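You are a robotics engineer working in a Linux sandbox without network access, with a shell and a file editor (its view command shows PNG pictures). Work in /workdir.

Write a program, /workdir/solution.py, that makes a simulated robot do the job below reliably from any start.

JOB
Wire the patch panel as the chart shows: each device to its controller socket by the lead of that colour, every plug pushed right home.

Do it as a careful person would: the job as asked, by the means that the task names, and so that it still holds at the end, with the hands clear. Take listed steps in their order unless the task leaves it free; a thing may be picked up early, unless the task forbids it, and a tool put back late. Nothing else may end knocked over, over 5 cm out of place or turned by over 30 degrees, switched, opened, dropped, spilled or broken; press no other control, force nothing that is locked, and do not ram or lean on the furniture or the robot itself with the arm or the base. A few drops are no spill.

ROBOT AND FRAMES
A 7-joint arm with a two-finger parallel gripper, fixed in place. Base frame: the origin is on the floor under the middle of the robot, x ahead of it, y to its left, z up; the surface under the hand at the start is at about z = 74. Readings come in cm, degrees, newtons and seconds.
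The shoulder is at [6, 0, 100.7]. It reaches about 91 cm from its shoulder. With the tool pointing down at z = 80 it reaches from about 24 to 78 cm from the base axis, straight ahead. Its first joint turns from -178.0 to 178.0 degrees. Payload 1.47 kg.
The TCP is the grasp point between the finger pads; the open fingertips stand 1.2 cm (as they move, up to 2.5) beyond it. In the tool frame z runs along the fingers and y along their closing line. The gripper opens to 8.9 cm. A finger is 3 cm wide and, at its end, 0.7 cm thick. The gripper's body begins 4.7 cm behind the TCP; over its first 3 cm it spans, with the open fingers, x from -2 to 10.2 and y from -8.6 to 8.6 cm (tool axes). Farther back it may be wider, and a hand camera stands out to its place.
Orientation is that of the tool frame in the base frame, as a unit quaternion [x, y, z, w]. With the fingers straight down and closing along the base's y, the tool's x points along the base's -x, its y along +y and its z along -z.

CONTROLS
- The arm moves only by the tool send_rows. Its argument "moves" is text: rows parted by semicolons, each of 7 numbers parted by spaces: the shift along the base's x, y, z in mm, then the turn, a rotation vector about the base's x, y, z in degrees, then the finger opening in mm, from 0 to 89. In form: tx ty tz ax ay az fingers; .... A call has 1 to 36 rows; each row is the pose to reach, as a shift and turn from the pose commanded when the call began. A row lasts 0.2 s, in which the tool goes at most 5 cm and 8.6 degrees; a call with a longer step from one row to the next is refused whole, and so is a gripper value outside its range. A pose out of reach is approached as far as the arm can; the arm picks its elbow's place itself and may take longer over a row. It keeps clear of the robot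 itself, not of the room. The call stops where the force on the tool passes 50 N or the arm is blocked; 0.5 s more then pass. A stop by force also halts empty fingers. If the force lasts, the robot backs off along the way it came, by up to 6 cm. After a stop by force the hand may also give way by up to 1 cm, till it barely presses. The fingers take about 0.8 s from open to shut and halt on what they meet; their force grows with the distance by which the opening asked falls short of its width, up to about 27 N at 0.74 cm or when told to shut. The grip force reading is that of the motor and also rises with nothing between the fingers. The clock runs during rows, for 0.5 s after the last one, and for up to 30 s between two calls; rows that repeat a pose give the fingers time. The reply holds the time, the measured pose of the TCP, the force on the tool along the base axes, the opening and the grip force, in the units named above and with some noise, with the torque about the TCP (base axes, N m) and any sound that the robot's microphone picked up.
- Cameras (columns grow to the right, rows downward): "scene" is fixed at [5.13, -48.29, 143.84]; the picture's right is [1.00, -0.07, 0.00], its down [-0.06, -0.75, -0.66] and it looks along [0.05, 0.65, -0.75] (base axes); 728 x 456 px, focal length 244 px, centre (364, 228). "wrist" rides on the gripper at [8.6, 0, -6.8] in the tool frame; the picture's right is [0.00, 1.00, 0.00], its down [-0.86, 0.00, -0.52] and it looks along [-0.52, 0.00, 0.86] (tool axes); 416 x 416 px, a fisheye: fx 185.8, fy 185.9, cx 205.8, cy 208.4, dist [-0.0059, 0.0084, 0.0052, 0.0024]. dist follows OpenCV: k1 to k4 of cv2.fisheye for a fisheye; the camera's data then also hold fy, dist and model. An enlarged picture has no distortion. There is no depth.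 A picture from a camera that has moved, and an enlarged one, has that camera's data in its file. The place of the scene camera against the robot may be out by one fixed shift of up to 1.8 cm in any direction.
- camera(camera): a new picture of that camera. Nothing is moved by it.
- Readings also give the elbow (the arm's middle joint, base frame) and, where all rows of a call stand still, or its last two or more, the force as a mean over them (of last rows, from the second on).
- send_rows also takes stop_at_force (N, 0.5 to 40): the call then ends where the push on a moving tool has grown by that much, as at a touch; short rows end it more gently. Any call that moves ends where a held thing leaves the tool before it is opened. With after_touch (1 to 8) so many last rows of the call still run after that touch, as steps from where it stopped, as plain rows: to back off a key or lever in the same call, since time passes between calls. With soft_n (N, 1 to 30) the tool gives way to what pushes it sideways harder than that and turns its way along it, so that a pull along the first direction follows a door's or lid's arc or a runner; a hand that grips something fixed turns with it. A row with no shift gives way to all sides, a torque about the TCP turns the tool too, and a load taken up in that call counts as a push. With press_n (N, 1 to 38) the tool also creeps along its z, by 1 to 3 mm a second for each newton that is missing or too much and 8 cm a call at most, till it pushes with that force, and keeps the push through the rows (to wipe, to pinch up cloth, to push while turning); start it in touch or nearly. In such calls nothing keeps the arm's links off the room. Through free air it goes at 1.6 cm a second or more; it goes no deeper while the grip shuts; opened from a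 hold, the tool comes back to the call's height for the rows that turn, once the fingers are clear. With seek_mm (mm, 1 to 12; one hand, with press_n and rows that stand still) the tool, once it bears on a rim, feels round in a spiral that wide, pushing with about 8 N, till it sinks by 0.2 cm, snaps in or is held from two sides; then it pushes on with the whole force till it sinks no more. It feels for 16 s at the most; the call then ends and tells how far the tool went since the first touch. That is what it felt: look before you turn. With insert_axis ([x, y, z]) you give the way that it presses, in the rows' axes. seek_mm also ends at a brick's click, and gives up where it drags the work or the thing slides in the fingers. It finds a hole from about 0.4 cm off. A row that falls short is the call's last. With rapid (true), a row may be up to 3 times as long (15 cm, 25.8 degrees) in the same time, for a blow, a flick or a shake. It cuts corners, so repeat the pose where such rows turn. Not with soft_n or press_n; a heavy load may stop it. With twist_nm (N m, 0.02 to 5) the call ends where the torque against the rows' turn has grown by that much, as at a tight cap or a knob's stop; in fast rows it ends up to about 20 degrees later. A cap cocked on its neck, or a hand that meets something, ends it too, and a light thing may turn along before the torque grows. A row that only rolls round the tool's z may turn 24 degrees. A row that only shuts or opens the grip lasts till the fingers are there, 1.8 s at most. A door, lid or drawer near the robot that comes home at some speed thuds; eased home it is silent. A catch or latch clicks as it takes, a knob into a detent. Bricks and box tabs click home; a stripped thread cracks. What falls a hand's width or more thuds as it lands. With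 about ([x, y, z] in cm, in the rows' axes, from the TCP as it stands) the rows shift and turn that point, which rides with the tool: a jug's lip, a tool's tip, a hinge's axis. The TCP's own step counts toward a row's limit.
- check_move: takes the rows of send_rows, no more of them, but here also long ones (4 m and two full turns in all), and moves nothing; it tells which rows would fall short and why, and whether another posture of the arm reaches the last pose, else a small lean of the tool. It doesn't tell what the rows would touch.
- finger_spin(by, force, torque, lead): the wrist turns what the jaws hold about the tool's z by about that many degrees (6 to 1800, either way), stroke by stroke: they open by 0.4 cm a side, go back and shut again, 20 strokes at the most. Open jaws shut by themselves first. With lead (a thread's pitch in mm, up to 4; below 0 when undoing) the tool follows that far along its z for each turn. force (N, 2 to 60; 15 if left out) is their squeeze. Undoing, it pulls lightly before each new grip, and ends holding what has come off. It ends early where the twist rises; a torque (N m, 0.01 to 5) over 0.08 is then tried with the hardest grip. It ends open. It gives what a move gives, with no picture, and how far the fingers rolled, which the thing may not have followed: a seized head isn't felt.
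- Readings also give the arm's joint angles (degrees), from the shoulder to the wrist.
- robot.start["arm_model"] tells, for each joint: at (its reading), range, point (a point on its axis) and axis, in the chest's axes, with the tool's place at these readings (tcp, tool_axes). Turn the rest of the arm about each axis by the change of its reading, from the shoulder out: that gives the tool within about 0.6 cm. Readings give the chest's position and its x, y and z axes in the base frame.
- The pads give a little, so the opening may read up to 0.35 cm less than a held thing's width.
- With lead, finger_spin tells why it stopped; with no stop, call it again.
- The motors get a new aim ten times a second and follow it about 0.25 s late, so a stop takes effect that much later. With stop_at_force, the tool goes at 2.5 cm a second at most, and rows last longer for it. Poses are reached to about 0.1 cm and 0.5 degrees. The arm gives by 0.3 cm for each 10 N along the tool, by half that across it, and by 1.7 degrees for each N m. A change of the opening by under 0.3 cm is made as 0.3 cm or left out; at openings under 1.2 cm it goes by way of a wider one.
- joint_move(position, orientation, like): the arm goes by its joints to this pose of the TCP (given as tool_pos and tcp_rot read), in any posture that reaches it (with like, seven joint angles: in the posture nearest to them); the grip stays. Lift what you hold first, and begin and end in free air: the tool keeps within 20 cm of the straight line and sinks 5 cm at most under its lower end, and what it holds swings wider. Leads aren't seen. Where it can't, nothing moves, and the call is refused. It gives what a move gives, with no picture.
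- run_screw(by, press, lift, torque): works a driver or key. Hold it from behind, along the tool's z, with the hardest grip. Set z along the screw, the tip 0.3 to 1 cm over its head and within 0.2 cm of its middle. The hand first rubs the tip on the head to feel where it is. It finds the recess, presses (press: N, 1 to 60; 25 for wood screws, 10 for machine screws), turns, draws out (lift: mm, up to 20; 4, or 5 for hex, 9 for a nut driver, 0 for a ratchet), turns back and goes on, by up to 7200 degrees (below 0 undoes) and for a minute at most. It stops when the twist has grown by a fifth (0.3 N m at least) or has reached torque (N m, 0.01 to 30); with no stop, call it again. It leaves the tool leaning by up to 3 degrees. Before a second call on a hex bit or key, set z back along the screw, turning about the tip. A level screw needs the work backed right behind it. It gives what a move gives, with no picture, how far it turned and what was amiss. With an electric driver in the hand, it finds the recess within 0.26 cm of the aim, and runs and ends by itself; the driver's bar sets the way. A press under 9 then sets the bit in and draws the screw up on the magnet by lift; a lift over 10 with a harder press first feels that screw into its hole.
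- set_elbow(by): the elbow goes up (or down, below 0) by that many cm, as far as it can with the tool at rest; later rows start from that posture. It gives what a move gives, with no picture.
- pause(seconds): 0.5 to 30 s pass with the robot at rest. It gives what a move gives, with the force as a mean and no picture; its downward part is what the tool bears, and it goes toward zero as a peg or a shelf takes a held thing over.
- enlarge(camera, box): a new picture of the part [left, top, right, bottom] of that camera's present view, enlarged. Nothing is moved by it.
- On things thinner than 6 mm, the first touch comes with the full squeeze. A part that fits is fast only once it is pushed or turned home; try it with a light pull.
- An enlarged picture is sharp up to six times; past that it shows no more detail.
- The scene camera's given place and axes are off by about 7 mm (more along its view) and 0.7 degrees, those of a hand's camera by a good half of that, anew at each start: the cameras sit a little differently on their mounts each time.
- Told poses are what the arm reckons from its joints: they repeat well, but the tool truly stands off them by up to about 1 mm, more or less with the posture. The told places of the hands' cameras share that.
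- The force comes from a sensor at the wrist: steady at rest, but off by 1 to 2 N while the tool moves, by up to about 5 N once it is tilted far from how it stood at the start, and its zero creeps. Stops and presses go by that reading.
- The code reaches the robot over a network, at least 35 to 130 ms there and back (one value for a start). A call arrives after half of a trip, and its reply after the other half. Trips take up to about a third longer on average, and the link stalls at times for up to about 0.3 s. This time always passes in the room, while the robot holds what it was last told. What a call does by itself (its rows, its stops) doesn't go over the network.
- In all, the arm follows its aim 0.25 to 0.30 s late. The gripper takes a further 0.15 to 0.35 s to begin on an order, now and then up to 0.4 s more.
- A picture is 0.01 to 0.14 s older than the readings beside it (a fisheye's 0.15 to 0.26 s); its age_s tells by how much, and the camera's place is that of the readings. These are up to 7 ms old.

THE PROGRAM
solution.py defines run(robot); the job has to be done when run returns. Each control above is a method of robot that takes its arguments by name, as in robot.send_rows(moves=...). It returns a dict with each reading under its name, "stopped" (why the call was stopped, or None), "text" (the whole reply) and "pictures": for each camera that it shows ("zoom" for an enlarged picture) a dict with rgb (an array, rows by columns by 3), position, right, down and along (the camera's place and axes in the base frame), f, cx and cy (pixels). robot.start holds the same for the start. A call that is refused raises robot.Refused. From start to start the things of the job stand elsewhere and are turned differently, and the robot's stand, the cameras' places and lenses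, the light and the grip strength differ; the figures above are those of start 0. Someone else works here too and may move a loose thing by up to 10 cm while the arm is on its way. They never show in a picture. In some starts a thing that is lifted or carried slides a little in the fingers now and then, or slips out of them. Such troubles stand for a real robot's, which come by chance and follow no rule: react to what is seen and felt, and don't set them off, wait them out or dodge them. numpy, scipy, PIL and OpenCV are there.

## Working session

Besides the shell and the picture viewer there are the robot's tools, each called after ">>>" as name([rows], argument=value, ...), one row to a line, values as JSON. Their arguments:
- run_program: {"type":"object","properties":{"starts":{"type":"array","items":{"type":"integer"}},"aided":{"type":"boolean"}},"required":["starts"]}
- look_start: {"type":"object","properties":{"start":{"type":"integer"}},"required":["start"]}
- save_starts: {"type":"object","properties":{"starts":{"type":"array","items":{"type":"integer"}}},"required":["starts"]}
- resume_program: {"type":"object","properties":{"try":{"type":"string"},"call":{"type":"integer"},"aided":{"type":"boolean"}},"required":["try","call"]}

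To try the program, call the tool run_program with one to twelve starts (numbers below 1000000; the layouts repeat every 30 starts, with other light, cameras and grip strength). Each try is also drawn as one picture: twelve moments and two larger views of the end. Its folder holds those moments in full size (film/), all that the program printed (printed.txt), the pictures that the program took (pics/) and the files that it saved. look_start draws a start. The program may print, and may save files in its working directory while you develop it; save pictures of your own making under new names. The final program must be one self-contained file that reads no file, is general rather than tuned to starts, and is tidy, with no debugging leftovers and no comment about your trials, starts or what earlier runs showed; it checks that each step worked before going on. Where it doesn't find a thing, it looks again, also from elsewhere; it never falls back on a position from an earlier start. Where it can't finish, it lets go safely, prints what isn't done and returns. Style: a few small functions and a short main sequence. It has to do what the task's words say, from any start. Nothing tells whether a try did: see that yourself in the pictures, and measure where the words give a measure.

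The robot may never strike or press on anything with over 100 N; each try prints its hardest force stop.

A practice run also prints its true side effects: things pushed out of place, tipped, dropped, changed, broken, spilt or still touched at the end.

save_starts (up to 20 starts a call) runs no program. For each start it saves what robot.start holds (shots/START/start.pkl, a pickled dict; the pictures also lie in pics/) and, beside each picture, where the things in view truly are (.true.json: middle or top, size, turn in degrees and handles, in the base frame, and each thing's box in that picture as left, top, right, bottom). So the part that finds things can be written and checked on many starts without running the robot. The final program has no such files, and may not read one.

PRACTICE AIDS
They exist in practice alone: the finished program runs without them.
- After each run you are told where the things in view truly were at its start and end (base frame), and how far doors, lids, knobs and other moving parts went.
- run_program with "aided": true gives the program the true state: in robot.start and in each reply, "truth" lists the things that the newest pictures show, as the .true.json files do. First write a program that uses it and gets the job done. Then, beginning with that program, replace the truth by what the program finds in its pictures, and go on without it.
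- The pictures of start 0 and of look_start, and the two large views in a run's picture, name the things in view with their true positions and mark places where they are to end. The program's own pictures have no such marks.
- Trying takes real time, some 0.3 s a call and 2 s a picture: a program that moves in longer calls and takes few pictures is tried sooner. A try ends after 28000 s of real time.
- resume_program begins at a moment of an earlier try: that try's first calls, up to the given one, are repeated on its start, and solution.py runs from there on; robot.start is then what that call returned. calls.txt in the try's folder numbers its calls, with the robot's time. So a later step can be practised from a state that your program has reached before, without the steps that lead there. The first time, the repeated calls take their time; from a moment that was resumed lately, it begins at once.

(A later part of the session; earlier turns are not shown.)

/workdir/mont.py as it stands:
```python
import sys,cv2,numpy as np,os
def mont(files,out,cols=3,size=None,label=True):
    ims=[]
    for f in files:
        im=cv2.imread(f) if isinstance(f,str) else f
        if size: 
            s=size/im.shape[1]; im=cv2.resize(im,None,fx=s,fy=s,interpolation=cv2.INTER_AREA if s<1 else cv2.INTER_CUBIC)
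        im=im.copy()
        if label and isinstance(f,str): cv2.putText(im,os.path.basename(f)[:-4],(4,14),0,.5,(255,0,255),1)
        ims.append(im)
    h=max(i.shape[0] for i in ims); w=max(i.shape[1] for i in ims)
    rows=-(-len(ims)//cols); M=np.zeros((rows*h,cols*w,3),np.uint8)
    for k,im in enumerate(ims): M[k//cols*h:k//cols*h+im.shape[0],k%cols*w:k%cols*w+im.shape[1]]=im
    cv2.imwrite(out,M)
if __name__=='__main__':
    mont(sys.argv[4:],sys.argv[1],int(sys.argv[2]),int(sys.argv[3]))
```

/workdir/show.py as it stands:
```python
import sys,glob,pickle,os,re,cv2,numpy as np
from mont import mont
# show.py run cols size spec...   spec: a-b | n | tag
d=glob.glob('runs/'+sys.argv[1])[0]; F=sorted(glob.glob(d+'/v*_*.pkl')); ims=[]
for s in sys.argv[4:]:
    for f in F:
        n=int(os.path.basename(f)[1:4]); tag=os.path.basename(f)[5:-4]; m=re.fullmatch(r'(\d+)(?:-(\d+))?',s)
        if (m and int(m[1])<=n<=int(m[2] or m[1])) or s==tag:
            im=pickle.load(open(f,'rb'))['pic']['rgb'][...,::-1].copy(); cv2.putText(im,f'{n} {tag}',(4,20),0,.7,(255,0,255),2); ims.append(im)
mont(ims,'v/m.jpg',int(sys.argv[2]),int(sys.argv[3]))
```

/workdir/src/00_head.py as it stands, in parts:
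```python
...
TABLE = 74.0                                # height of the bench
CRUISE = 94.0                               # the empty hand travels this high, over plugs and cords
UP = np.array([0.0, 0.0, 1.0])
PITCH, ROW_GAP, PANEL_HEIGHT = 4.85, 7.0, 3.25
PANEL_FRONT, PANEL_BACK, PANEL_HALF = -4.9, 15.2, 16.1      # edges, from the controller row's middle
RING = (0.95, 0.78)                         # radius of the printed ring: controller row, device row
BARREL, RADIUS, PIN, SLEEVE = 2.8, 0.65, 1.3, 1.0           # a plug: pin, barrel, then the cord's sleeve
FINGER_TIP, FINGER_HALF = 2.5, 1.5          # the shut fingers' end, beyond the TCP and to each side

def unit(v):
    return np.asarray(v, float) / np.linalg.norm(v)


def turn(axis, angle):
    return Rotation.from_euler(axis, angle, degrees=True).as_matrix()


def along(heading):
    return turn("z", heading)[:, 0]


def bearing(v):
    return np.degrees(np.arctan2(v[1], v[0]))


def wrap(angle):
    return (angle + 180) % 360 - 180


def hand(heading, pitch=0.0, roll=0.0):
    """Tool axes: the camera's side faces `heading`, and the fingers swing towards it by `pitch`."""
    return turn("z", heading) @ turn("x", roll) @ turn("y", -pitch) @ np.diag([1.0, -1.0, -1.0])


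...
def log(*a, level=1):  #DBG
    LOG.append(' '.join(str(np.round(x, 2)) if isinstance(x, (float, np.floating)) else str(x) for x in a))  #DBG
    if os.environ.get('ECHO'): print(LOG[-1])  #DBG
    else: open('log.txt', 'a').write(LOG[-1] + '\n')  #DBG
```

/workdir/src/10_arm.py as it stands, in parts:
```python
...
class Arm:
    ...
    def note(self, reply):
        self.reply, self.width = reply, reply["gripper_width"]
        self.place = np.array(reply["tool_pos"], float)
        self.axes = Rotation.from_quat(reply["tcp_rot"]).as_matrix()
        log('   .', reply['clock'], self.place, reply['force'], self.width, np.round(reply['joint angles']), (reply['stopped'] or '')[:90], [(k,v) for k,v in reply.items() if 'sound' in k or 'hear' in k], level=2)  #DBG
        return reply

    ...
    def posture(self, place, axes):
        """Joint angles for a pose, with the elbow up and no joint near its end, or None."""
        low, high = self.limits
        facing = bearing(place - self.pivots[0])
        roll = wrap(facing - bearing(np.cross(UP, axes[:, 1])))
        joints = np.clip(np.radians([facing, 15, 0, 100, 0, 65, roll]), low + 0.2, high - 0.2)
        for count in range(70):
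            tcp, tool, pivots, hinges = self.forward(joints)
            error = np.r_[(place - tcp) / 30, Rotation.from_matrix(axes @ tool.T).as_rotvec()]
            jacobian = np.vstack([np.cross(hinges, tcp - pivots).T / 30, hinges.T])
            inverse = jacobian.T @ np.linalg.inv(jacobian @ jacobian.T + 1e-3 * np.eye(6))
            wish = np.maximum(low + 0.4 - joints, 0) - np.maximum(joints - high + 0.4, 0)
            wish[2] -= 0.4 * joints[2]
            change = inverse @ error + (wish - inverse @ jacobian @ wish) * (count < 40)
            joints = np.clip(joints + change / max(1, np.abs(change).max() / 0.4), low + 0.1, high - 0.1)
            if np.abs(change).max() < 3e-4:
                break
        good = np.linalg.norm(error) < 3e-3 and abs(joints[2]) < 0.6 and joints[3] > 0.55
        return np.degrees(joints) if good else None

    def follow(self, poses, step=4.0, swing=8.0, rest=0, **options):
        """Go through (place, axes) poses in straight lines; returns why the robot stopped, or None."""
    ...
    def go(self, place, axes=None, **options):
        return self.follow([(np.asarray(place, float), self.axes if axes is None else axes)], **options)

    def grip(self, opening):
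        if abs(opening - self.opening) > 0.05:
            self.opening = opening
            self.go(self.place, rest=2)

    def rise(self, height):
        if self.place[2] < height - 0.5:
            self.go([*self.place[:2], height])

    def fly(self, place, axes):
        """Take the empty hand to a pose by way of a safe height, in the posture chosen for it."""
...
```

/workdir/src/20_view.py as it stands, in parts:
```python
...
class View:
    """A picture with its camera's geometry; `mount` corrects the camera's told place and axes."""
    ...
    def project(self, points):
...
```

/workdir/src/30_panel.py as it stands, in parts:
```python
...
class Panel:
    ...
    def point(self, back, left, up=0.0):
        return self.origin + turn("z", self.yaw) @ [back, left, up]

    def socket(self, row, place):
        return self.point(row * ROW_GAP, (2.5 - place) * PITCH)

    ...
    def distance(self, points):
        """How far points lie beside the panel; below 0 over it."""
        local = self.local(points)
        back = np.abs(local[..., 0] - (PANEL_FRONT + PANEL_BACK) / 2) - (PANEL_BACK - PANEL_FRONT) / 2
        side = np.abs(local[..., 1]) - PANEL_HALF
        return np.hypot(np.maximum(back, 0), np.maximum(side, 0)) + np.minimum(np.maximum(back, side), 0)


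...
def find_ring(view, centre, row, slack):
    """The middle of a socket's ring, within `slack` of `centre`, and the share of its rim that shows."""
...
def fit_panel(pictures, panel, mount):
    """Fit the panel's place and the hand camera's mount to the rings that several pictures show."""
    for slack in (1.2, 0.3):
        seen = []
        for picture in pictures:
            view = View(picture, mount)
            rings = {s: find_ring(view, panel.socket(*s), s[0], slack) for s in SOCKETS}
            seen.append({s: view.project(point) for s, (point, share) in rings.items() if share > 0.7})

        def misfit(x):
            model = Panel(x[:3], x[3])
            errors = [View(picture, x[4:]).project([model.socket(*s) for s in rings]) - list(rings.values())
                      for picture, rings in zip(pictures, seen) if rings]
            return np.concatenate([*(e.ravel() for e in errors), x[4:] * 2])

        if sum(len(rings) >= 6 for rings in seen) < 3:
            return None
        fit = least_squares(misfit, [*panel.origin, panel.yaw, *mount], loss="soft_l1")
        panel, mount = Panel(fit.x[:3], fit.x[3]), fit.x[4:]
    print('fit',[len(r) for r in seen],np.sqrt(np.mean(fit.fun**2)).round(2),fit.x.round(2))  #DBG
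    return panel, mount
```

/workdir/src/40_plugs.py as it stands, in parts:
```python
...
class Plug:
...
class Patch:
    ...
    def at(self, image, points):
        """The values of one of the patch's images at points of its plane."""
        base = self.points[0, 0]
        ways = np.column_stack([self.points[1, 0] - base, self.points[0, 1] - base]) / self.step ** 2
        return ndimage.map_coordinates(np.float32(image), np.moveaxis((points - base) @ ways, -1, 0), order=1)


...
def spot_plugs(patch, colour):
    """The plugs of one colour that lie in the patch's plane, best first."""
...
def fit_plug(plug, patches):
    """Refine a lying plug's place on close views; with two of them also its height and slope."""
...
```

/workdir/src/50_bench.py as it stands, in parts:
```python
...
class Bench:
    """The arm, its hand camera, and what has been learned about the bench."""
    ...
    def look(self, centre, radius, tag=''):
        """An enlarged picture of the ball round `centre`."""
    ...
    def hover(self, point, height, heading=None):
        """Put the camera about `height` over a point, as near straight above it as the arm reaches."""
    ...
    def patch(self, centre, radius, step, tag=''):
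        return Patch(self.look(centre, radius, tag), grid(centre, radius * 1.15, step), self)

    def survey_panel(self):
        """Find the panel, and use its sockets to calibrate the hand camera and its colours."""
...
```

View /workdir/v/m.jpg

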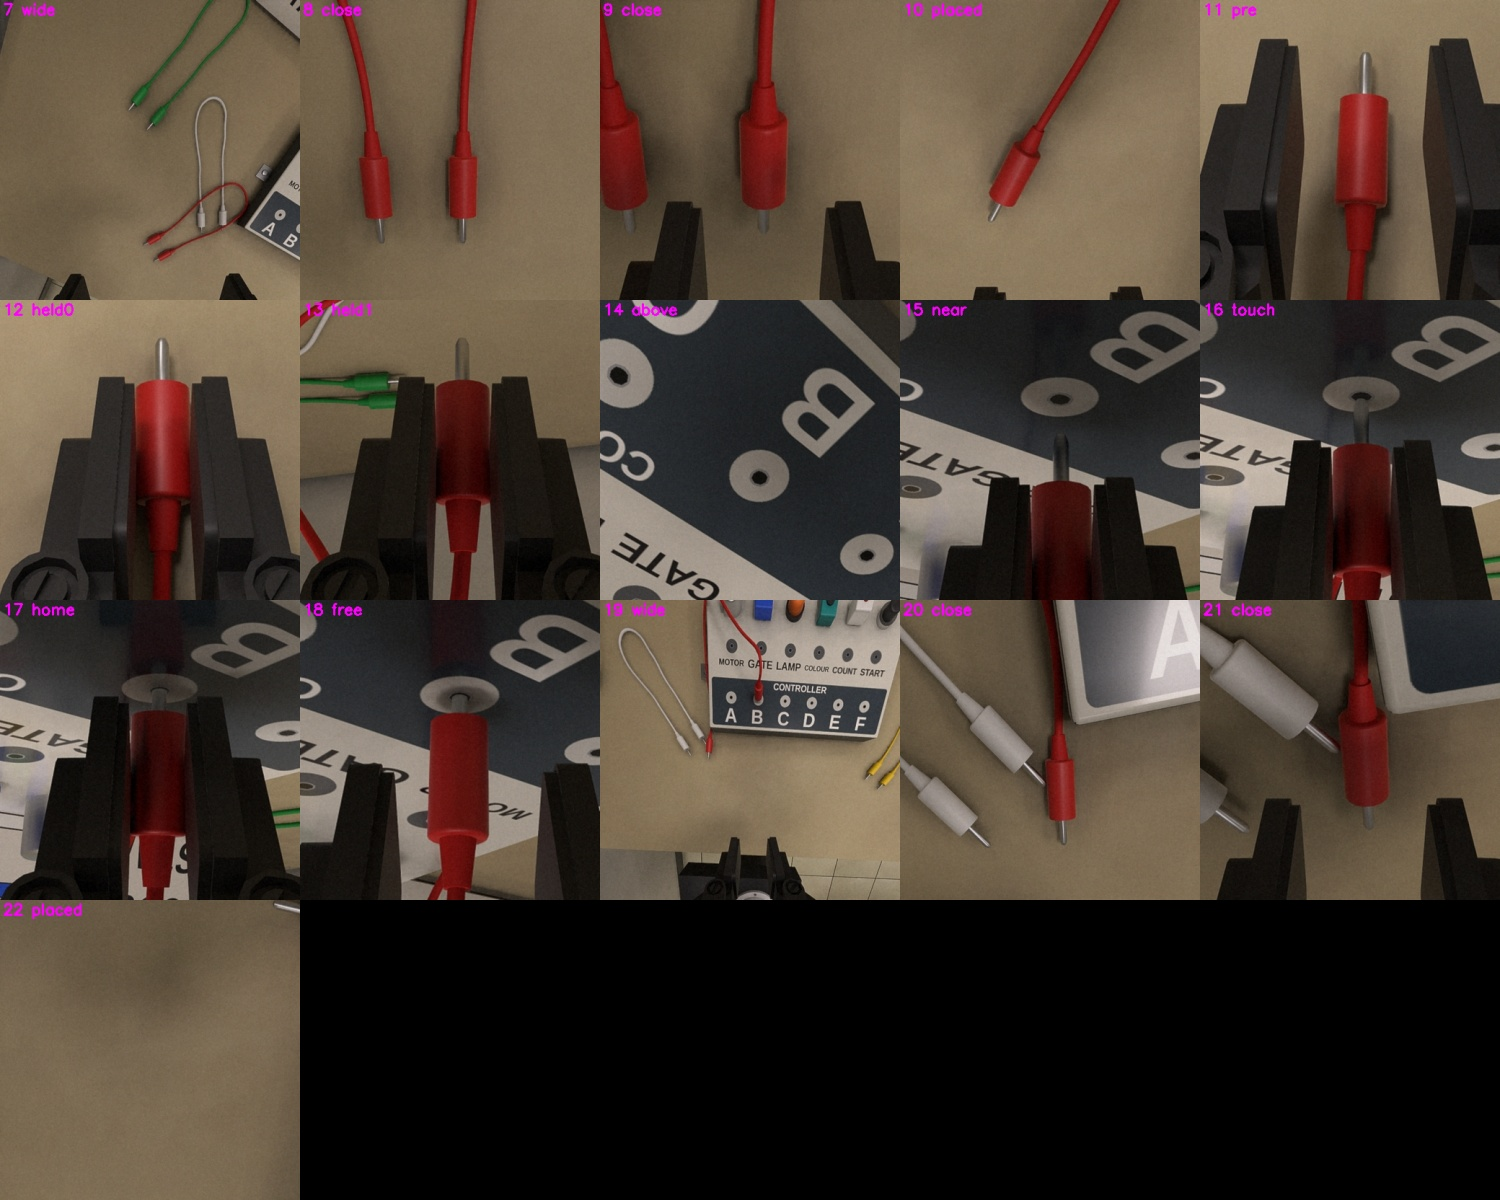

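```bash
cd /workdir; grep -v '^   \.' runs/007_start5/log.txt | grep -v -E '^(tcp_rot|joint|elbow|chest|gripper|ft_|  pic|found)' | cut -c1-250 | sed -n 7,75p; tail -5 runs/007_start5/log.txt; python3 show.py 007_start5 5 300 15-19 22 26-33; grep -A3 'fit Plug' runs/007_start1/log.txt | head -0
```

```text
width 1.27 [-0.83  0.    2.62] [ 0.47 -0.    0.88]
ring (array([51.84, -2.88, 77.42]), np.float64(1.0)) [51.91 -2.78 77.42]
ring (array([51.9 , -2.88, 77.42]), np.float64(1.0)) [51.91 -2.78 77.42]
stop at tip z [ 0.05 -0.03 -0.08] clock: 85.4
tool_pos: [50.44, -4.07, 81.96]
force: [-0.9, 0.5, 0.7]
stopped in row 9: the force on the tool changed by as much as was asked; the commanded pose now lies on the row's line, as far along as the tool got
push [ 0.05 -0.01 -0.1 ] [-1.36, 0.53, 2.02] 
push [ 0.05 -0.01 -0.11] [-2.63, 0.66, 4.91] 
push [ 0.01  0.06 -0.32] [-1.86, 1.33, 2.49] 
push [ 0.02  0.05 -0.37] [-2.4, 0.84, 3.6] 
push [ 0.03  0.05 -0.42] [-3.66, 1.04, 4.48] 
push [ 0.03  0.06 -0.42] [-3.02, 0.62, 4.92] 
push [ 0.01  0.05 -0.68] [-0.99, 0.34, 2.25] 
push [ 0.    0.07 -0.74] [-3.12, 0.82, 5.16] 
push [ 0.01  0.06 -0.75] [-2.46, 0.53, 5.64] 
push [ 0.04  0.06 -0.8 ] [-3.93, 1.15, 7.59] 
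push [ 0.06  0.07 -0.81] [-3.4, 0.69, 8.09] 
push [ 0.06  0.08 -0.84] [-3.96, 0.63, 9.67] 
push [ 0.07  0.08 -0.89] [-5.03, 0.83, 12.19] 
push [ 0.09  0.07 -0.92] [-5.08, 1.84, 13.6] 
push [ 0.1   0.08 -0.93] [-6.48, 1.22, 14.83] 
push [ 0.12  0.1  -0.92] [-6.3, 2.39, 16.48] 
push [ 0.16  0.11 -0.94] [-7.7, 2.58, 19.16] 
push [ 0.18  0.1  -0.96] [-8.39, 3.01, 21.28] 
push [ 0.19  0.12 -1.02] [-8.79, 3.07, 22.37] 
push [ 0.21  0.13 -1.06] [-9.32, 3.16, 23.39] 
push [ 0.21  0.15 -1.13] [-9.66, 3.42, 24.87] 
push [ 0.23  0.16 -1.16] [-10.08, 3.4, 26.08] 
push [ 0.27  0.2  -1.28] [-9.93, 3.52, 26.15] 
push [ 0.27  0.2  -1.28] [-9.38, 4.02, 26.47] 
push [ 0.28  0.19 -1.29] [-10.31, 3.98, 28.76] 
fit Plug(centre=array([43.31,  6.93, 74.91]), axis=array([-0.99, -0.01, -0.11]), colour='red', score=np.float64(0.9872218288945183))
touch [43.36  6.91 76.51]
width 1.27
fit Plug(centre=array([37.99, -0.  , 74.65]), axis=array([-0.84, -0.54, -0.  ]), colour='red', score=np.float64(0.9726382199034617))
touch [39.55  0.85 77.91] [39.59  1.03 76.5 ]
width 0.0 [-2.03  0.    3.21] [0.51 0.   0.86]
ring (array([58.82,  1.85, 77.42]), np.float64(0.9333333333333333)) [58.91  2.07 77.42]
ring (array([58.85,  1.99, 77.42]), np.float64(0.7666666666666667)) [58.91  2.07 77.42]
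stop at tip z [-0.03  0.02 -1.57] clock: 173.3
tool_pos: [58.07, -0.96, 80.44]
force: [-0.4, -0.1, -0.1]
seek [-0.23  0.22 -1.79] clock: 190.7
tool_pos: [57.84, -0.74, 80.22]
force: [-4.2, -5.3, 10.3]
mean force: [-0.75, -0.62, 7.52]
the tool went since the first touch: [-0.23, 0.23, 0.0]
fit Plug(centre=array([ 58.76, -50.71,  74.51]), axis=array([-0.99, -0.06,  0.12]), colour='black', score=np.float64(0.6058197248769488))
touch [ 58.43 -50.4   77.63]
width 0.0
touch [ 58.43 -50.4   77.63]
   . 213.5 [ 58.38 -50.37  77.72] [-0.3, 0.4, -0.3] 2.68 [-44.  82.  -0.  17.   0.  81. -51.]  []
   . 215.4 [ 58.38 -50.38  77.77] [-0.4, 0.2, -0.2] 0.0 [-44.  81.  -0.  17.   0.  81. -51.]  []
width 0.0
   . 216.4 [ 58.32 -50.32  80.05] [-0.6, 0.1, -0.3] 0.0 [-44.  78.  -0.  20.   0.  82. -50.]  []
```

View /workdir/v/m.jpg

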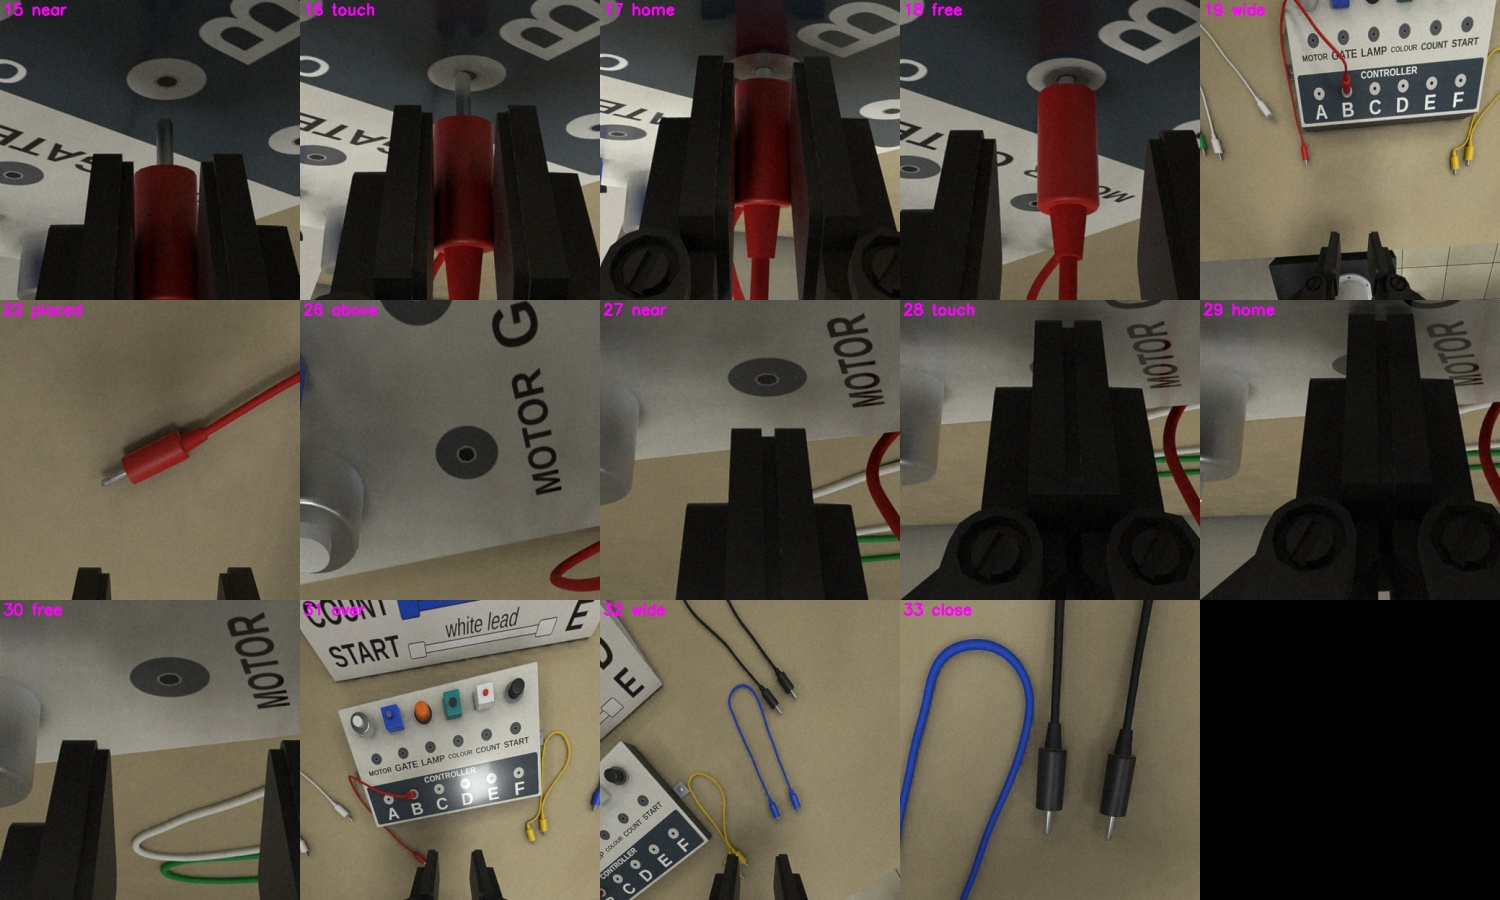

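```bash
cd /workdir; grep -n -E ' 8[2-6]\.[0-9] s' runs/007_start5/calls.txt; cat > solution.py <<'EOF'
import numpy as np
def run(robot):
    r=robot.pause(seconds=.5); print(r['tool_pos'],r['mean force'])
    f0=np.array([-.3,.1,-.3]); F=np.array(r['mean force'])-f0
    for i in range(22):
        d=np.clip(F[:2]*.25,-1,1); dz=-1.2 if F[2]<26 else 0
        row='%.2f %.2f %.2f 0 0 0 0'%(d[0],d[1],dz)
        r=robot.send_rows(moves=';'.join([row]*3)); F=np.array(r['mean force'])-f0
        print(r['tool_pos'],F.round(1),r['ft_torque'],r['text'].split('chest axes')[1].split(']]')[1].strip())
    robot.enlarge(camera='wrist',box=[161,193,249,281])
    r=robot.send_rows(moves='0 0 5 0 0 0 0;0 0 9 0 0 0 0;0 0 9 0 0 0 24;0 0 9 0 0 0 24');print(r['tool_pos'],r['force'])
    robot.enlarge(camera='wrist',box=[161,193,249,281])
    robot.camera(camera='wrist')
    robot.enlarge(camera='scene',box=[340,180,490,280])
EOF
```

```text
53:53 82.0 s send_rows
54:54 83.0 s send_rows
55:55 83.1 s enlarge
56:56 85.4 s send_rows
57:57 85.5 s enlarge
58:58 86.7 s send_rows
```

>>> resume_program(try="runs/007_start5", call=56, aided=true)

```text
start 5: the program ran to its end; ended at 116 s after 28 calls; force stops 0; side effects: none; picture: runs/008_start5/film.png
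truly, at the start (base frame, cm): patch lead middle [58.2, 29.6, 74.2]; plug middle [46.9, 32.1, 74.6], turned -92.0 degrees; plug middle [46.7, 28.1, 74.6], turned -92.0 degrees; patch lead middle [48.2, 16.9, 74.3]; plug middle [36.9, 16.1, 74.6], turned -81.0 degrees; plug middle [37.5, 12.1, 74.6], turned -81.0 degrees; patch lead middle [60.0, 21.1, 74.2]; plug middle [49.2, 16.8, 74.6], turned -58.0 degrees; plug middle [51.3, 13.3, 74.6], turned -58.0 degrees; patch lead middle [49.7, -28.9, 74.2]; plug middle [38.7, -24.8, 74.6], turned -78.0 degrees; plug middle [40.3, -27.5, 74.6], turned -87.0 degrees; patch lead middle [54.5, -42.7, 74.2]; plug middle [43.7, -38.2, 74.6], turned -103.0 degrees; plug middle [42.8, -42.1, 74.6], turned -103.0 degrees; patch lead middle [69.7, -48.0, 74.2]
truly, at the end (base frame, cm): patch lead middle [58.2, 29.6, 74.2]; plug middle [46.9, 32.1, 74.6], turned -92.0 degrees; plug middle [46.7, 28.1, 74.7], turned -92.0 degrees; patch lead middle [55.7, 4.4, 78.4]; plug middle [51.8, -2.8, 78.5], turned 135.0 degrees; plug middle [42.9, 6.9, 74.7], turned 91.0 degrees; patch lead middle [58.9, 22.6, 74.2]; plug middle [45.5, 25.0, 74.7], turned -90.0 degrees; plug middle [51.2, 13.3, 74.7], turned -59.0 degrees; patch lead middle [49.7, -28.9, 74.2]; plug middle [38.7, -24.8, 74.6], turned -78.0 degrees; plug middle [40.3, -27.5, 74.6], turned -87.0 degrees; patch lead middle [54.5, -42.7, 74.2]; plug middle [43.7, -38.2, 74.6], turned -103.0 degrees; plug middle [42.8, -42.1, 74.6], turned -103.0 degrees; patch lead middle [69.7, -48.0, 74.2]
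[50.43, -4.06, 81.97] [-0.52, 0.1, 0.01]
[50.43, -4.05, 81.95] [-1.3  0.4  2.5] [0.08, -0.05, -0.02] 
[50.39, -4.01, 81.81] [-1.2  1.5  1.8] [0.11, -0.09, -0.01] 
[50.4, -4.01, 81.73] [-1.5  1.4  3.3] [0.14, -0.08, 0.01] 
[50.38, -4.0, 81.7] [-0.5  0.9  3.7] [0.1, -0.13, -0.03] 
[50.39, -3.96, 81.6] [-1.   0.9  5.2] [0.09, -0.17, -0.04] 
[50.37, -3.98, 81.36] [0.9 0.3 3. ] [0.03, -0.15, -0.06] 
[50.36, -3.98, 81.33] [ 1.8 -0.7  4.5] [0.03, -0.18, -0.07] 
[50.34, -3.97, 81.28] [ 0.8 -0.8  6.2] [0.06, -0.2, -0.07] 
[50.39, -3.98, 81.2] [-1.8  0.1  9.4] [0.08, -0.16, -0.05] 
[50.38, -3.97, 81.18] [-1.1 -0.2 10. ] [0.08, -0.2, -0.06] 
[50.37, -3.97, 81.11] [-2.  -0.3 12.1] [0.12, -0.21, -0.05] 
[50.37, -3.97, 81.07] [-2.6 -0.3 13.9] [0.16, -0.17, -0.02] 
[50.34, -4.0, 81.05] [-0.8  0.3 14.9] [0.22, -0.26, -0.02] 
[50.34, -3.99, 80.66] [1.8 0.4 9. ] [0.1, -0.32, -0.08] heard: snap
[50.35, -4.0, 80.66] [-1.6  0.2 12. ] [0.11, -0.26, -0.05] 
[50.34, -4.01, 80.65] [-0.2  0.6 13.2] [0.15, -0.32, -0.05] 
[50.34, -4.01, 80.65] [-1.2  0.7 15.8] [0.21, -0.31, -0.02] 
[50.34, -4.01, 80.64] [-3.5 -0.  18.9] [0.21, -0.28, -0.02] 
[50.34, -4.01, 80.62] [-2.5  0.3 21.6] [0.24, -0.37, -0.03] 
[50.33, -4.0, 80.61] [-1.5 -0.3 22.8] [0.26, -0.39, -0.05] 
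[50.31, -4.0, 80.5] [-0.3  0.5 23. ] [0.28, -0.42, -0.06] 
[50.31, -4.0, 80.45] [-0.7  0.5 24. ] [0.3, -0.44, -0.05] 
[49.91, -3.82, 80.33] [0.7, 0.6, 3.1]
```

```bash
cd /workdir; ls runs/008_start5/pics | tail -8; python3 - <<'EOF'
import glob,cv2
from mont import *
F=sorted(glob.glob('runs/008_start5/pics/*.png'))[-4:]
ims=[cv2.imread(f) for f in (F[0],F[1],F[3])]
for f in sorted(glob.glob('runs/007_start1/film/*'))[3::3]:
    im=cv2.imread(f); h,w=im.shape[:2]; ims.append(im[int(h*.2):int(h*.75),int(w*.3):int(w*.75)])
mont(ims,'v/m.jpg',3,450)
EOF
```

```text
099_zoom.json
099_zoom.png
102_zoom.json
102_zoom.png
103_wrist.json
103_wrist.png
104_zoom.json
104_zoom.png
```

View /workdir/v/m.jpg

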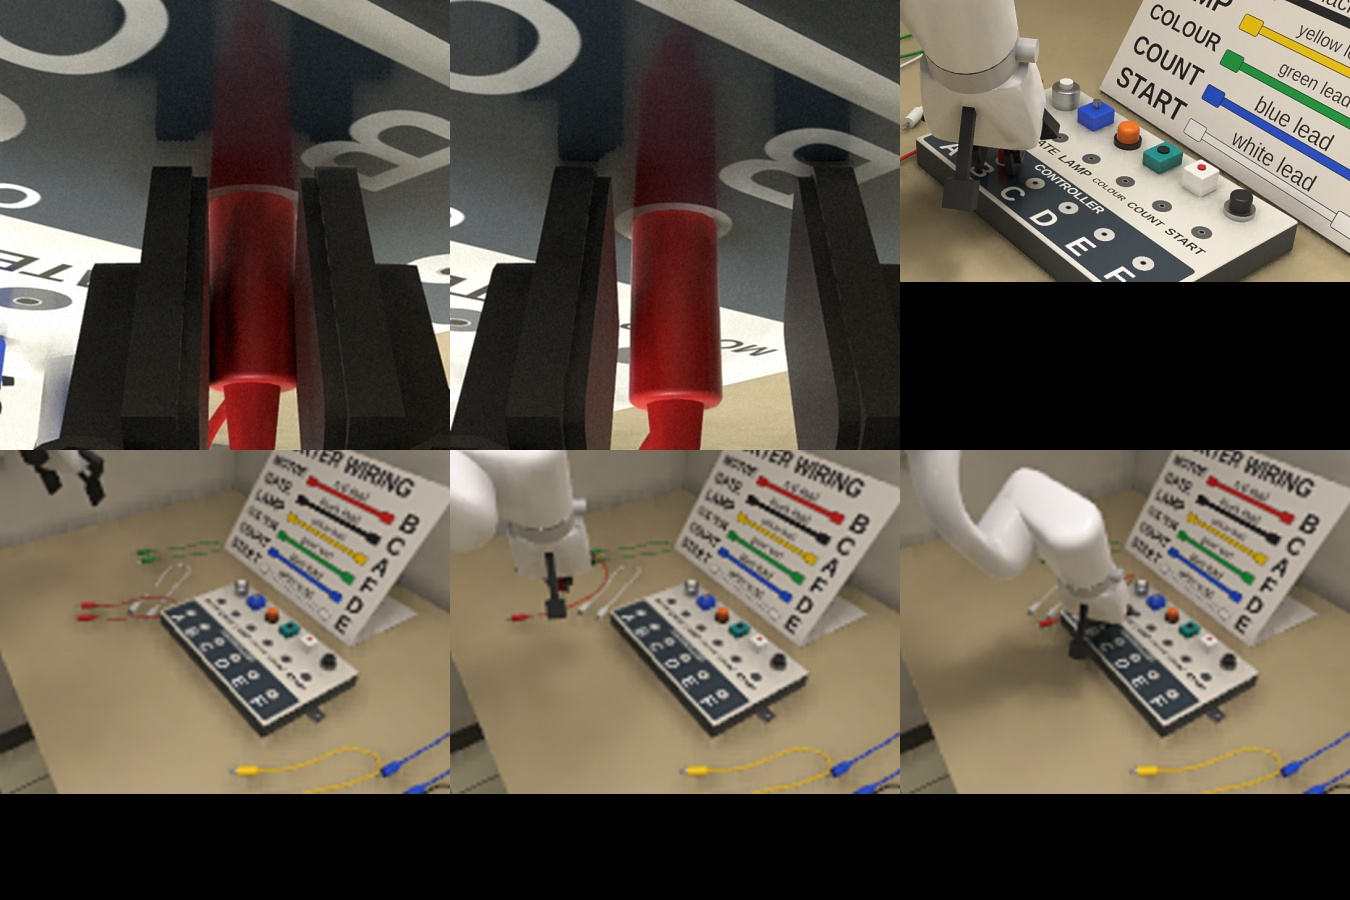

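```bash
cd /workdir; python3 - <<'EOF'
s=open('src/00_head.py').read()
s=s.replace("4.85, 7.0, 3.25","4.84, 7.03, 3.2").replace("2.8, 0.65, 1.3, 1.0 ","2.8, 0.65, 1.4, 0.9 ")
s=s.replace('''

def unit''','''LEVEL = 62.0                                # the hand's pitch for taking a lying plug so that it can be stood up


def unit''',1)
open('src/00_head.py','w').write(s)
s=open('src/30_panel.py').read()
s=s.replace("x[4:] * 2])","x[4:] * 2, [(x[2] - TABLE - PANEL_HEIGHT) * 100]])").replace("print('fit'","log('fit'")
open('src/30_panel.py','w').write(s)
s=open('src/10_arm.py').read()
s=s.replace("abs(joints[2]) < 0.6","abs(joints[2]) < 1.1").replace("[(k,v) for k,v in reply.items() if 'sound' in k or 'hear' in k]","reply.get('heard','')")
s=s.replace('''        self.axes = Rotation.from_quat(reply["tcp_rot"]).as_matrix()
''','''        self.axes = Rotation.from_quat(reply["tcp_rot"]).as_matrix()
        self.force = np.array(reply.get("mean force", reply["force"]), float)
''')
open('src/10_arm.py','w').write(s)
EOF
cat > exp.py <<'EOF'
def scene(b,tag):
    v=View(b.robot.start['pictures']['scene']); c=b.panel.point(-5,0,2); uv=v.project(c); r=v.focal[0]*30/np.linalg.norm(c-v.origin)
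    rep=b.robot.enlarge(camera='scene',box=[int(max(0,uv[0]-r)),int(max(0,uv[1]-r*.8)),int(min(728,uv[0]+r)),int(min(456,uv[1]+r*.8))]); b.count+=1
    pickle.dump(dict(pic=rep['pictures']['zoom']),open(f'v{b.count:03d}_s{tag}.pkl','wb'))
    log('scene',b.count,tag,[(t['centre'],t['top_z']) for t in rep.get('truth',[]) if t['name']=='patch lead' and t['top_z']>78])
def find(b,colour,around,radius=22):
    around=np.array([*around[:2],TABLE+RADIUS]); b.hover(around,34)
    P=[p for p in spot_plugs(b.patch(around,radius,.15,'wide'),colour) if b.panel.distance(p.centre)>0.5]; log('found',[(p.centre,bearing(p.axis),p.score) for p in P]); return P
def close(b,p,r=4,tag='close'):
    pa=b.patch(p.centre,r,.06,tag); c=min(spot_plugs(pa,p.colour),key=lambda q:np.linalg.norm(q.centre-p.centre)); return c,pa
def pick(b,p,h):
    a=b.arm; h0=bearing(p.axis); a.grip(2.0)
    for roll,pitch in sorted(itertools.product((0,-10,10,-20,20),(0,-15,15)),key=lambda x:np.hypot(*x)):
        if all(a.posture(p.centre+UP*z,hand(h,pitch,roll)) is not None for z in (2,20)): break
    a.fly(p.centre+UP*14-along(h)*3,hand(h,pitch,roll)); p,p1=close(b,p,6)
    a.go(p.centre-a.axes[:,2]*6,rest=1); p,p2=close(b,p); p=fit_plug(p,[p1,p2]); log('fit',p)
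    h+=wrap(bearing(p.axis)-h0); R=hand(h,pitch,roll)
    a.go(p.centre-R[:,2]*3,R); a.go(p.centre-R[:,2]*1.5,step=.3,stop_at_force=3); log('touch',a.place)
    a.go(a.place+UP*.1); a.grip(0); log('width',a.width); assert a.width>1
    return p,h
def carry(b,h,d,via,goal):
    a=b.arm; z=TABLE+FINGER_TIP
    pts=[a.place+UP*8]+[np.array([*v,z+8]) for v in via]+[np.array([*goal[:2],z+8])]
    a.follow([(q,hand(h+d*min(i,2)/min(2,len(pts)-1))) for i,q in enumerate(pts)],step=3)
    a.go([*goal[:2],z+.15])
def pivot(b,colour):
    a=b.arm; h=bearing(a.axes[:,0]); c=np.array([*a.place[:2],TABLE+RADIUS]); a.grip(1.7)
    def pose(c,h,t,up):
        R=hand(h,t); corner=c+along(h)*(-1.5+1.1*t/LEVEL); corner[2]=TABLE+up
        return corner-R@[-FINGER_HALF,0,FINGER_TIP],R
    a.follow([pose(c,h,t,.2) for t in np.linspace(0,LEVEL,9)[1:]],rest=1)
    p=Plug(c,along(h),colour); p=fit_plug(p,[b.patch(c,3.3,.06,'caged')]); log('caged',(p.centre-c)@turn('z',h),wrap(bearing(p.axis)-h),p.score)
    c=c+along(h)*((p.centre-c)@along(h)); a.go(*pose(c,h,LEVEL,.2)); a.go(*pose(c,h,LEVEL,-.3),step=.2,stop_at_force=2.5); log('touch',a.place-pose(c,h,LEVEL,0)[0]); a.go(a.place+UP*.05)
    a.grip(0); assert a.width>1
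    p=fit_plug(Plug(c,along(h),colour),[b.patch(c,3.3,.06,'held')]); log('held',a.width,(p.centre-a.place)@a.axes,wrap(bearing(p.axis)-h),p.score)
    tip=(p.centre+along(h)*(BARREL/2+PIN)-a.place)@a.axes
    a.follow([(a.place+UP*6,a.axes),(a.place+UP*16,hand(h,LEVEL-90))],rest=1)
    return tip
def insert(b,tip,s,h):
    a=b.arm; R=hand(h,LEVEL-90); S=b.panel.socket(*s); at=lambda up:S+UP*up-R@tip
    a.go(at(11),R,rest=1); v=b.look(S,5,'above'); log('ring',find_ring(v,S,s[0],.4)[0]-S)
    a.go(at(1),R,rest=1); a.go(at(.6),R,rest=2); f0=a.force; v=b.look(S+UP*1.5,3.2,'near'); log('ring',find_ring(v,S,s[0],.4)[0]-S)
    a.go(at(-PIN),step=.2,stop_at_force=3); snap=False
    for i in range(22):
        F=a.force-f0; log('push',a.place+a.axes@tip-S,F,a.reply.get('heard'))
        snap='snap' in str(a.reply.get('heard'))
        if snap or F[2]>24: break
        a.go(a.place+[*np.clip(F[:2]*.025,-.1,.1),-.16]-unit([*S[:2],0])*.03*(F[2]>2),rest=2)
    for i in range(3):
        F=a.force-f0
        if F[2]<2: break
        a.go(a.place+UP*F[2]*.05+unit([*S[:2],0])*F[2]*.01+[*F[:2]*.02,0],rest=2); log('ease',a.place+a.axes@tip-S,a.force-f0)
    a.grip(2.0); a.go(a.place-a.axes[:,2]*4,rest=1); b.look(S+UP*1.5,3.2,'free'); a.go(a.place+UP*12,step=2); a.rise(CRUISE); assert snap
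def run(robot):
    b=Bench(robot); b.survey_panel(); a=b.arm
    for n,(colour,dev,con,y) in enumerate([('red',0,1,30),('yellow',2,0,-28),('blue',4,3,-30),('black',1,2,-38),('white',5,4,25),('green',3,5,35)]):
      try:
        P=find(b,colour,[48,y]); p=min(P[:2],key=lambda p:p.centre[0]); S=b.panel.socket(0,con); sg=np.sign(y)
        al=bearing(p.centre); h=al+wrap(bearing(p.axis)+180-al)
        p,h=pick(b,p,h); goal=np.array([S[0]-18,S[1]-sg*10,TABLE+RADIUS])
        carry(b,h,wrap(-sg*90-bearing(p.axis)),[(32,sg*32),(32,sg*10)],goal); a.grip(2.0); a.go(a.place+UP*10,rest=1)
        p=close(b,Plug(goal,along(0),colour),7,'placed')[0]; scene(b,'laid')
        p,h=pick(b,p,bearing(p.axis)); goal=np.array([S[0]-14,p.centre[1],0]); carry(b,h,-sg*85-h,[],goal)
        insert(b,pivot(b,colour),(0,con),-sg*115)
        P=find(b,colour,S+[-12,sg*8,0],25); p=P[0]; scene(b,'one')
        al=bearing(p.centre); h=al+wrap(bearing(p.axis)-al); sg=np.sign(h-al)
        p,h=pick(b,p,h); goal=np.array([S[0]-14,np.clip(p.centre[1],S[1]-14,S[1]+14),0]); carry(b,h,sg*85-h,[],goal)
        insert(b,pivot(b,colour),(1,dev),sg*115)
        b.hover(b.panel.point(0,0),34); b.look(b.panel.point(0,0),22,'over'); scene(b,'two')
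      except Exception as e:
        import traceback; log('FAIL',colour,traceback.format_exc()[-300:]); a.grip(2.0); a.rise(CRUISE); scene(b,'fail')
EOF
cat src/*.py exp.py > solution.py
```

```text
(no output)
```

>>> run_program(starts=[1,5,9,25], aided=true)

```text
start 1: the program ran to its end; ended at 617 s after 484 calls; force stops 0; side effects: none; picture: runs/009_start1/film.png
truly, at the start (base frame, cm): patch lead middle [71.7, 32.0, 74.2]; plug middle [61.0, 36.8, 74.6], turned -104.0 degrees; plug middle [60.0, 32.9, 74.6], turned -104.0 degrees; patch lead middle [50.8, 16.6, 74.6]; plug middle [41.7, 23.5, 74.6], turned -120.0 degrees; plug middle [39.8, 20.0, 74.6], turned -120.0 degrees; patch lead middle [60.0, 22.2, 74.2]; plug middle [49.3, 17.3, 74.6], turned -55.0 degrees; plug middle [51.6, 14.0, 74.6], turned -55.0 degrees; patch lead middle [56.1, -30.1, 74.2]; plug middle [46.6, -24.1, 74.6], turned -120.0 degrees; plug middle [44.6, -27.6, 74.6], turned -120.0 degrees; patch lead middle [74.8, -37.3, 74.2]; plug middle [63.5, -34.6, 74.6], turned -94.0 degrees; plug middle [63.2, -38.6, 74.6], turned -94.0 degrees; patch lead middle [60.9, -40.7, 74.2]
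truly, at the end (base frame, cm): patch lead middle [51.9, -8.0, 78.4]; plug middle [41.5, 3.8, 74.7], turned 31.0 degrees; plug middle [56.5, -17.0, 78.7], turned 5.0 degrees; patch lead middle [61.8, 9.1, 79.3]; plug middle [63.9, 7.0, 79.2], turned 179.0 degrees; plug middle [56.8, 2.2, 78.5], turned 161.0 degrees; patch lead middle [49.1, -5.7, 76.8]; plug middle [56.8, -12.2, 78.5], turned -21.0 degrees; plug middle [42.2, 9.3, 74.7], turned -170.0 degrees; patch lead middle [45.8, 0.0, 76.2]; plug middle [45.6, -12.3, 74.7], turned -170.0 degrees; plug middle [55.2, 2.7, 78.1], turned 166.0 degrees; patch lead middle [60.1, -14.0, 80.2]; plug middle [63.8, -12.2, 78.5], turned -71.0 degrees; plug middle [56.8, -7.4, 78.5], turned -156.0 degrees; patch lead middle [53.0, -35.0, 74.2]

start 5: the program ran to its end; ended at 532 s after 413 calls; force stops 0; side effects: none; picture: runs/009_start5/film.png
truly, at the start (base frame, cm): patch lead middle [58.2, 29.6, 74.2]; plug middle [46.9, 32.1, 74.6], turned -92.0 degrees; plug middle [46.7, 28.1, 74.6], turned -92.0 degrees; patch lead middle [48.2, 16.9, 74.3]; plug middle [36.9, 16.1, 74.6], turned -81.0 degrees; plug middle [37.5, 12.1, 74.6], turned -81.0 degrees; patch lead middle [60.0, 21.1, 74.2]; plug middle [49.2, 16.8, 74.6], turned -58.0 degrees; plug middle [51.3, 13.3, 74.6], turned -58.0 degrees; patch lead middle [49.7, -28.9, 74.2]; plug middle [38.7, -24.8, 74.6], turned -78.0 degrees; plug middle [40.3, -27.5, 74.6], turned -87.0 degrees; patch lead middle [54.5, -42.7, 74.2]; plug middle [43.7, -38.2, 74.6], turned -103.0 degrees; plug middle [42.8, -42.1, 74.6], turned -103.0 degrees; patch lead middle [69.7, -48.0, 74.2]
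truly, at the end (base frame, cm): patch lead middle [50.0, -8.3, 78.2]; plug middle [35.7, -1.7, 74.8], turned -120.0 degrees; plug middle [51.4, -22.1, 79.1], turned -14.0 degrees; patch lead middle [53.2, 3.7, 79.3]; plug middle [51.8, -2.8, 78.5], turned -14.0 degrees; plug middle [58.8, 2.0, 78.5], turned -57.0 degrees; patch lead middle [43.8, -10.5, 77.4]; plug middle [51.8, -17.1, 78.8], turned -22.0 degrees; plug middle [43.0, 4.9, 74.9], turned 172.0 degrees; patch lead middle [42.4, 1.5, 75.7]; plug middle [52.6, 2.3, 79.6], turned 174.0 degrees; plug middle [36.2, -9.0, 74.7], turned -1.0 degrees; patch lead middle [46.4, -18.2, 76.0]; plug middle [45.3, -32.0, 74.7], turned 4.0 degrees; plug middle [56.4, -13.2, 78.1], turned 175.0 degrees; patch lead middle [69.3, -49.3, 74.2]

start 9: the program ran to its end; ended at 668 s after 525 calls; force stops 1, the hardest at 50 N; side effects: none; picture: runs/009_start9/film.png
truly, at the start (base frame, cm): patch lead middle [49.2, 38.3, 74.2]; plug middle [37.8, 40.8, 74.6], turned -92.0 degrees; plug middle [37.7, 36.7, 74.6], turned -92.0 degrees; patch lead middle [60.3, 27.8, 74.7]; plug middle [50.8, 34.1, 74.6], turned -116.0 degrees; plug middle [49.0, 30.5, 74.6], turned -116.0 degrees; patch lead middle [71.9, 31.1, 74.2]; plug middle [60.8, 27.5, 74.6], turned -62.0 degrees; plug middle [62.7, 24.0, 74.6], turned -62.0 degrees; patch lead middle [71.8, -18.3, 74.2]; plug middle [60.6, -21.3, 74.6], turned -65.0 degrees; plug middle [62.3, -24.9, 74.6], turned -65.0 degrees; patch lead middle [50.3, -25.5, 74.2]; plug middle [38.6, -25.3, 74.6], turned -81.0 degrees; plug middle [39.2, -29.2, 74.6], turned -81.0 degrees; patch lead middle [70.1, -40.8, 74.2]
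truly, at the end (base frame, cm): patch lead middle [47.1, -1.8, 79.1]; plug middle [35.0, 5.6, 74.8], turned -122.0 degrees; plug middle [50.5, -13.6, 78.1], turned -112.0 degrees; patch lead middle [58.5, 11.1, 79.2]; plug middle [49.0, 13.5, 78.1], turned -140.0 degrees; plug middle [51.8, 7.2, 78.5], turned -14.0 degrees; patch lead middle [46.8, -2.8, 77.9]; plug middle [50.4, -8.9, 78.5], turned -24.0 degrees; plug middle [44.1, 13.6, 74.8], turned 1.0 degrees; patch lead middle [48.5, 9.7, 79.6]; plug middle [43.4, -3.5, 74.9], turned -21.0 degrees; patch lead middle [56.8, -9.5, 79.8]; plug middle [51.8, -2.4, 78.6], turned -139.0 degrees; plug middle [57.8, -6.9, 78.6], turned -56.0 degrees; patch lead middle [50.5, -7.1, 80.5]; plug middle [51.8, 2.4, 78.5], turned -147.0 degrees

start 25: the program ran to its end; ended at 731 s after 548 calls; force stops 0; side effects: none; picture: runs/009_start25/film.png
truly, at the start (base frame, cm): patch lead middle [56.1, 36.7, 74.2]; plug middle [46.9, 43.8, 74.6], turned -118.0 degrees; plug middle [45.0, 40.3, 74.6], turned -118.0 degrees; patch lead middle [70.7, 31.8, 74.3]; plug middle [59.6, 34.7, 74.6], turned -101.0 degrees; plug middle [58.9, 30.8, 74.6], turned -101.0 degrees; patch lead middle [58.3, 24.7, 74.2]; plug middle [46.8, 26.9, 74.6], turned -91.0 degrees; plug middle [46.8, 22.9, 74.6], turned -91.0 degrees; patch lead middle [54.2, -22.4, 74.2]; plug middle [42.9, -19.4, 74.6], turned -95.0 degrees; plug middle [42.6, -23.4, 74.6], turned -95.0 degrees; patch lead middle [73.0, -34.4, 74.2]; plug middle [62.5, -29.3, 74.6], turned -106.0 degrees; plug middle [61.4, -33.2, 74.6], turned -106.0 degrees; patch lead middle [48.6, -39.3, 74.2]
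truly, at the end (base frame, cm): patch lead middle [50.9, -3.6, 79.4]; plug middle [41.1, 8.7, 74.8], turned 27.0 degrees; plug middle [53.6, -11.2, 78.6], turned 51.0 degrees; patch lead middle [61.5, 10.8, 80.5]; plug middle [58.8, 12.0, 78.5], turned -175.0 degrees; plug middle [51.8, 7.2, 78.5], turned -19.0 degrees; patch lead middle [45.7, -3.4, 77.6]; plug middle [51.8, -7.2, 78.5], turned -23.0 degrees; plug middle [37.5, 8.8, 74.6], turned -152.0 degrees; patch lead middle [56.5, 4.6, 79.9]; plug middle [60.2, 4.0, 78.5], turned -48.0 degrees; plug middle [51.8, 12.0, 78.5], turned -155.0 degrees; patch lead middle [53.3, -8.9, 79.7]; plug middle [58.8, -7.2, 78.5], turned -57.0 degrees; plug middle [51.8, -2.4, 78.5], turned -157.0 degrees; patch lead middle [43.4, -26.4, 74.2]
```

```bash
cd /workdir; for d in runs/009_*; do echo $d; grep -A12 -E '^FAIL' $d/log.txt | grep -E 'FAIL|Error|Stuck|Refused' | cut -c1-100| tr '\n' ' '; echo; grep -c snap $d/log.txt; grep -E '^(caged|held)' $d/log.txt | head -6; done
```

```text
runs/009_start1
FAIL red n insert AssertionError FAIL yellow n insert AssertionError FAIL black  run AssertionError FAIL white 0]-14,np.clip(p.centre[1],S[1]-14,S[1]+14),0]); carry(b,h,sg*85-h,[],goal) AssertionError FAIL green n insert AssertionError 
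11
caged [0.38 0.59 0.  ] 24.96 0.93
held 1.33 [-0.58 -0.22  2.88] 4.35 0.69
caged [1.46 0.8  0.  ] 27.63 0.93
held 1.36 [-0.36 -0.36  3.28] 13.56 0.79
caged [0.07 0.16 0.  ] -2.07 0.92
held 1.29 [-0.73 -0.13  2.56] -2.46 0.89
runs/009_start25
FAIL yellow n insert AssertionError FAIL black  run AssertionError FAIL white Traceback (most recent call last): AssertionError FAIL green n insert AssertionError 
14
caged [ 0.4  -0.06  0.  ] 6.08 0.88
held 1.29 [-0.77 -0.    2.77] 0.7 0.91
caged [0.47 0.67 0.  ] 29.67 0.95
held 1.2 [-0.43 -0.36  3.24] 14.69 0.86
caged [-0.    0.17  0.  ] -0.76 0.94
held 1.29 [-0.7  -0.11  2.6 ] -1.87 0.9
runs/009_start5
FAIL yellow n insert AssertionError FAIL blue n insert AssertionError FAIL black     ~~~~~~~~~~~~~~~~~~~~^^^^^^^^^^^^^^^^^^^^^^^     raise Refused(got["refused"]) Refused: row 1 steps farther than a row can; nothing moved FAIL white n insert AssertionError FAIL green n insert AssertionError 
8
caged [ 0.23  0.43 -0.  ] 19.86 0.9
held 1.27 [-0.69 -0.12  2.72] 0.85 0.8
caged [0.54 0.43 0.  ] 25.27 0.96
held 1.27 [-0.6  -0.13  2.89] 2.29 0.75
caged [0.07 0.03 0.  ] -10.4 0.97
held 1.31 [-0.7  -0.07  2.66] -3.29 0.95
runs/009_start9
FAIL red n insert AssertionError FAIL yellow n insert AssertionError FAIL blue n insert AssertionError FAIL black   ^^^^^^^^^^^^^^^^^^^^^^^^^^^^^^^^^^^^^^^^^^^^^^^^^^^^^^^^^^     raise Refused(got["refused"]) Refused: it found no way there; nothing moved FAIL white n insert AssertionError FAIL green n insert AssertionError 
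11
caged [0.81 0.21 0.  ] 14.03 0.84
held 1.29 [-0.9  -0.06  2.53] -1.5 0.86
caged [0.49 0.67 0.  ] 28.79 0.95
held 1.33 [-0.45 -0.45  3.16] 15.78 0.9
caged [0.86 0.19 0.  ] -6.25 0.87
held 1.29 [-0.67 -0.18  2.79] -0.93 0.82
```

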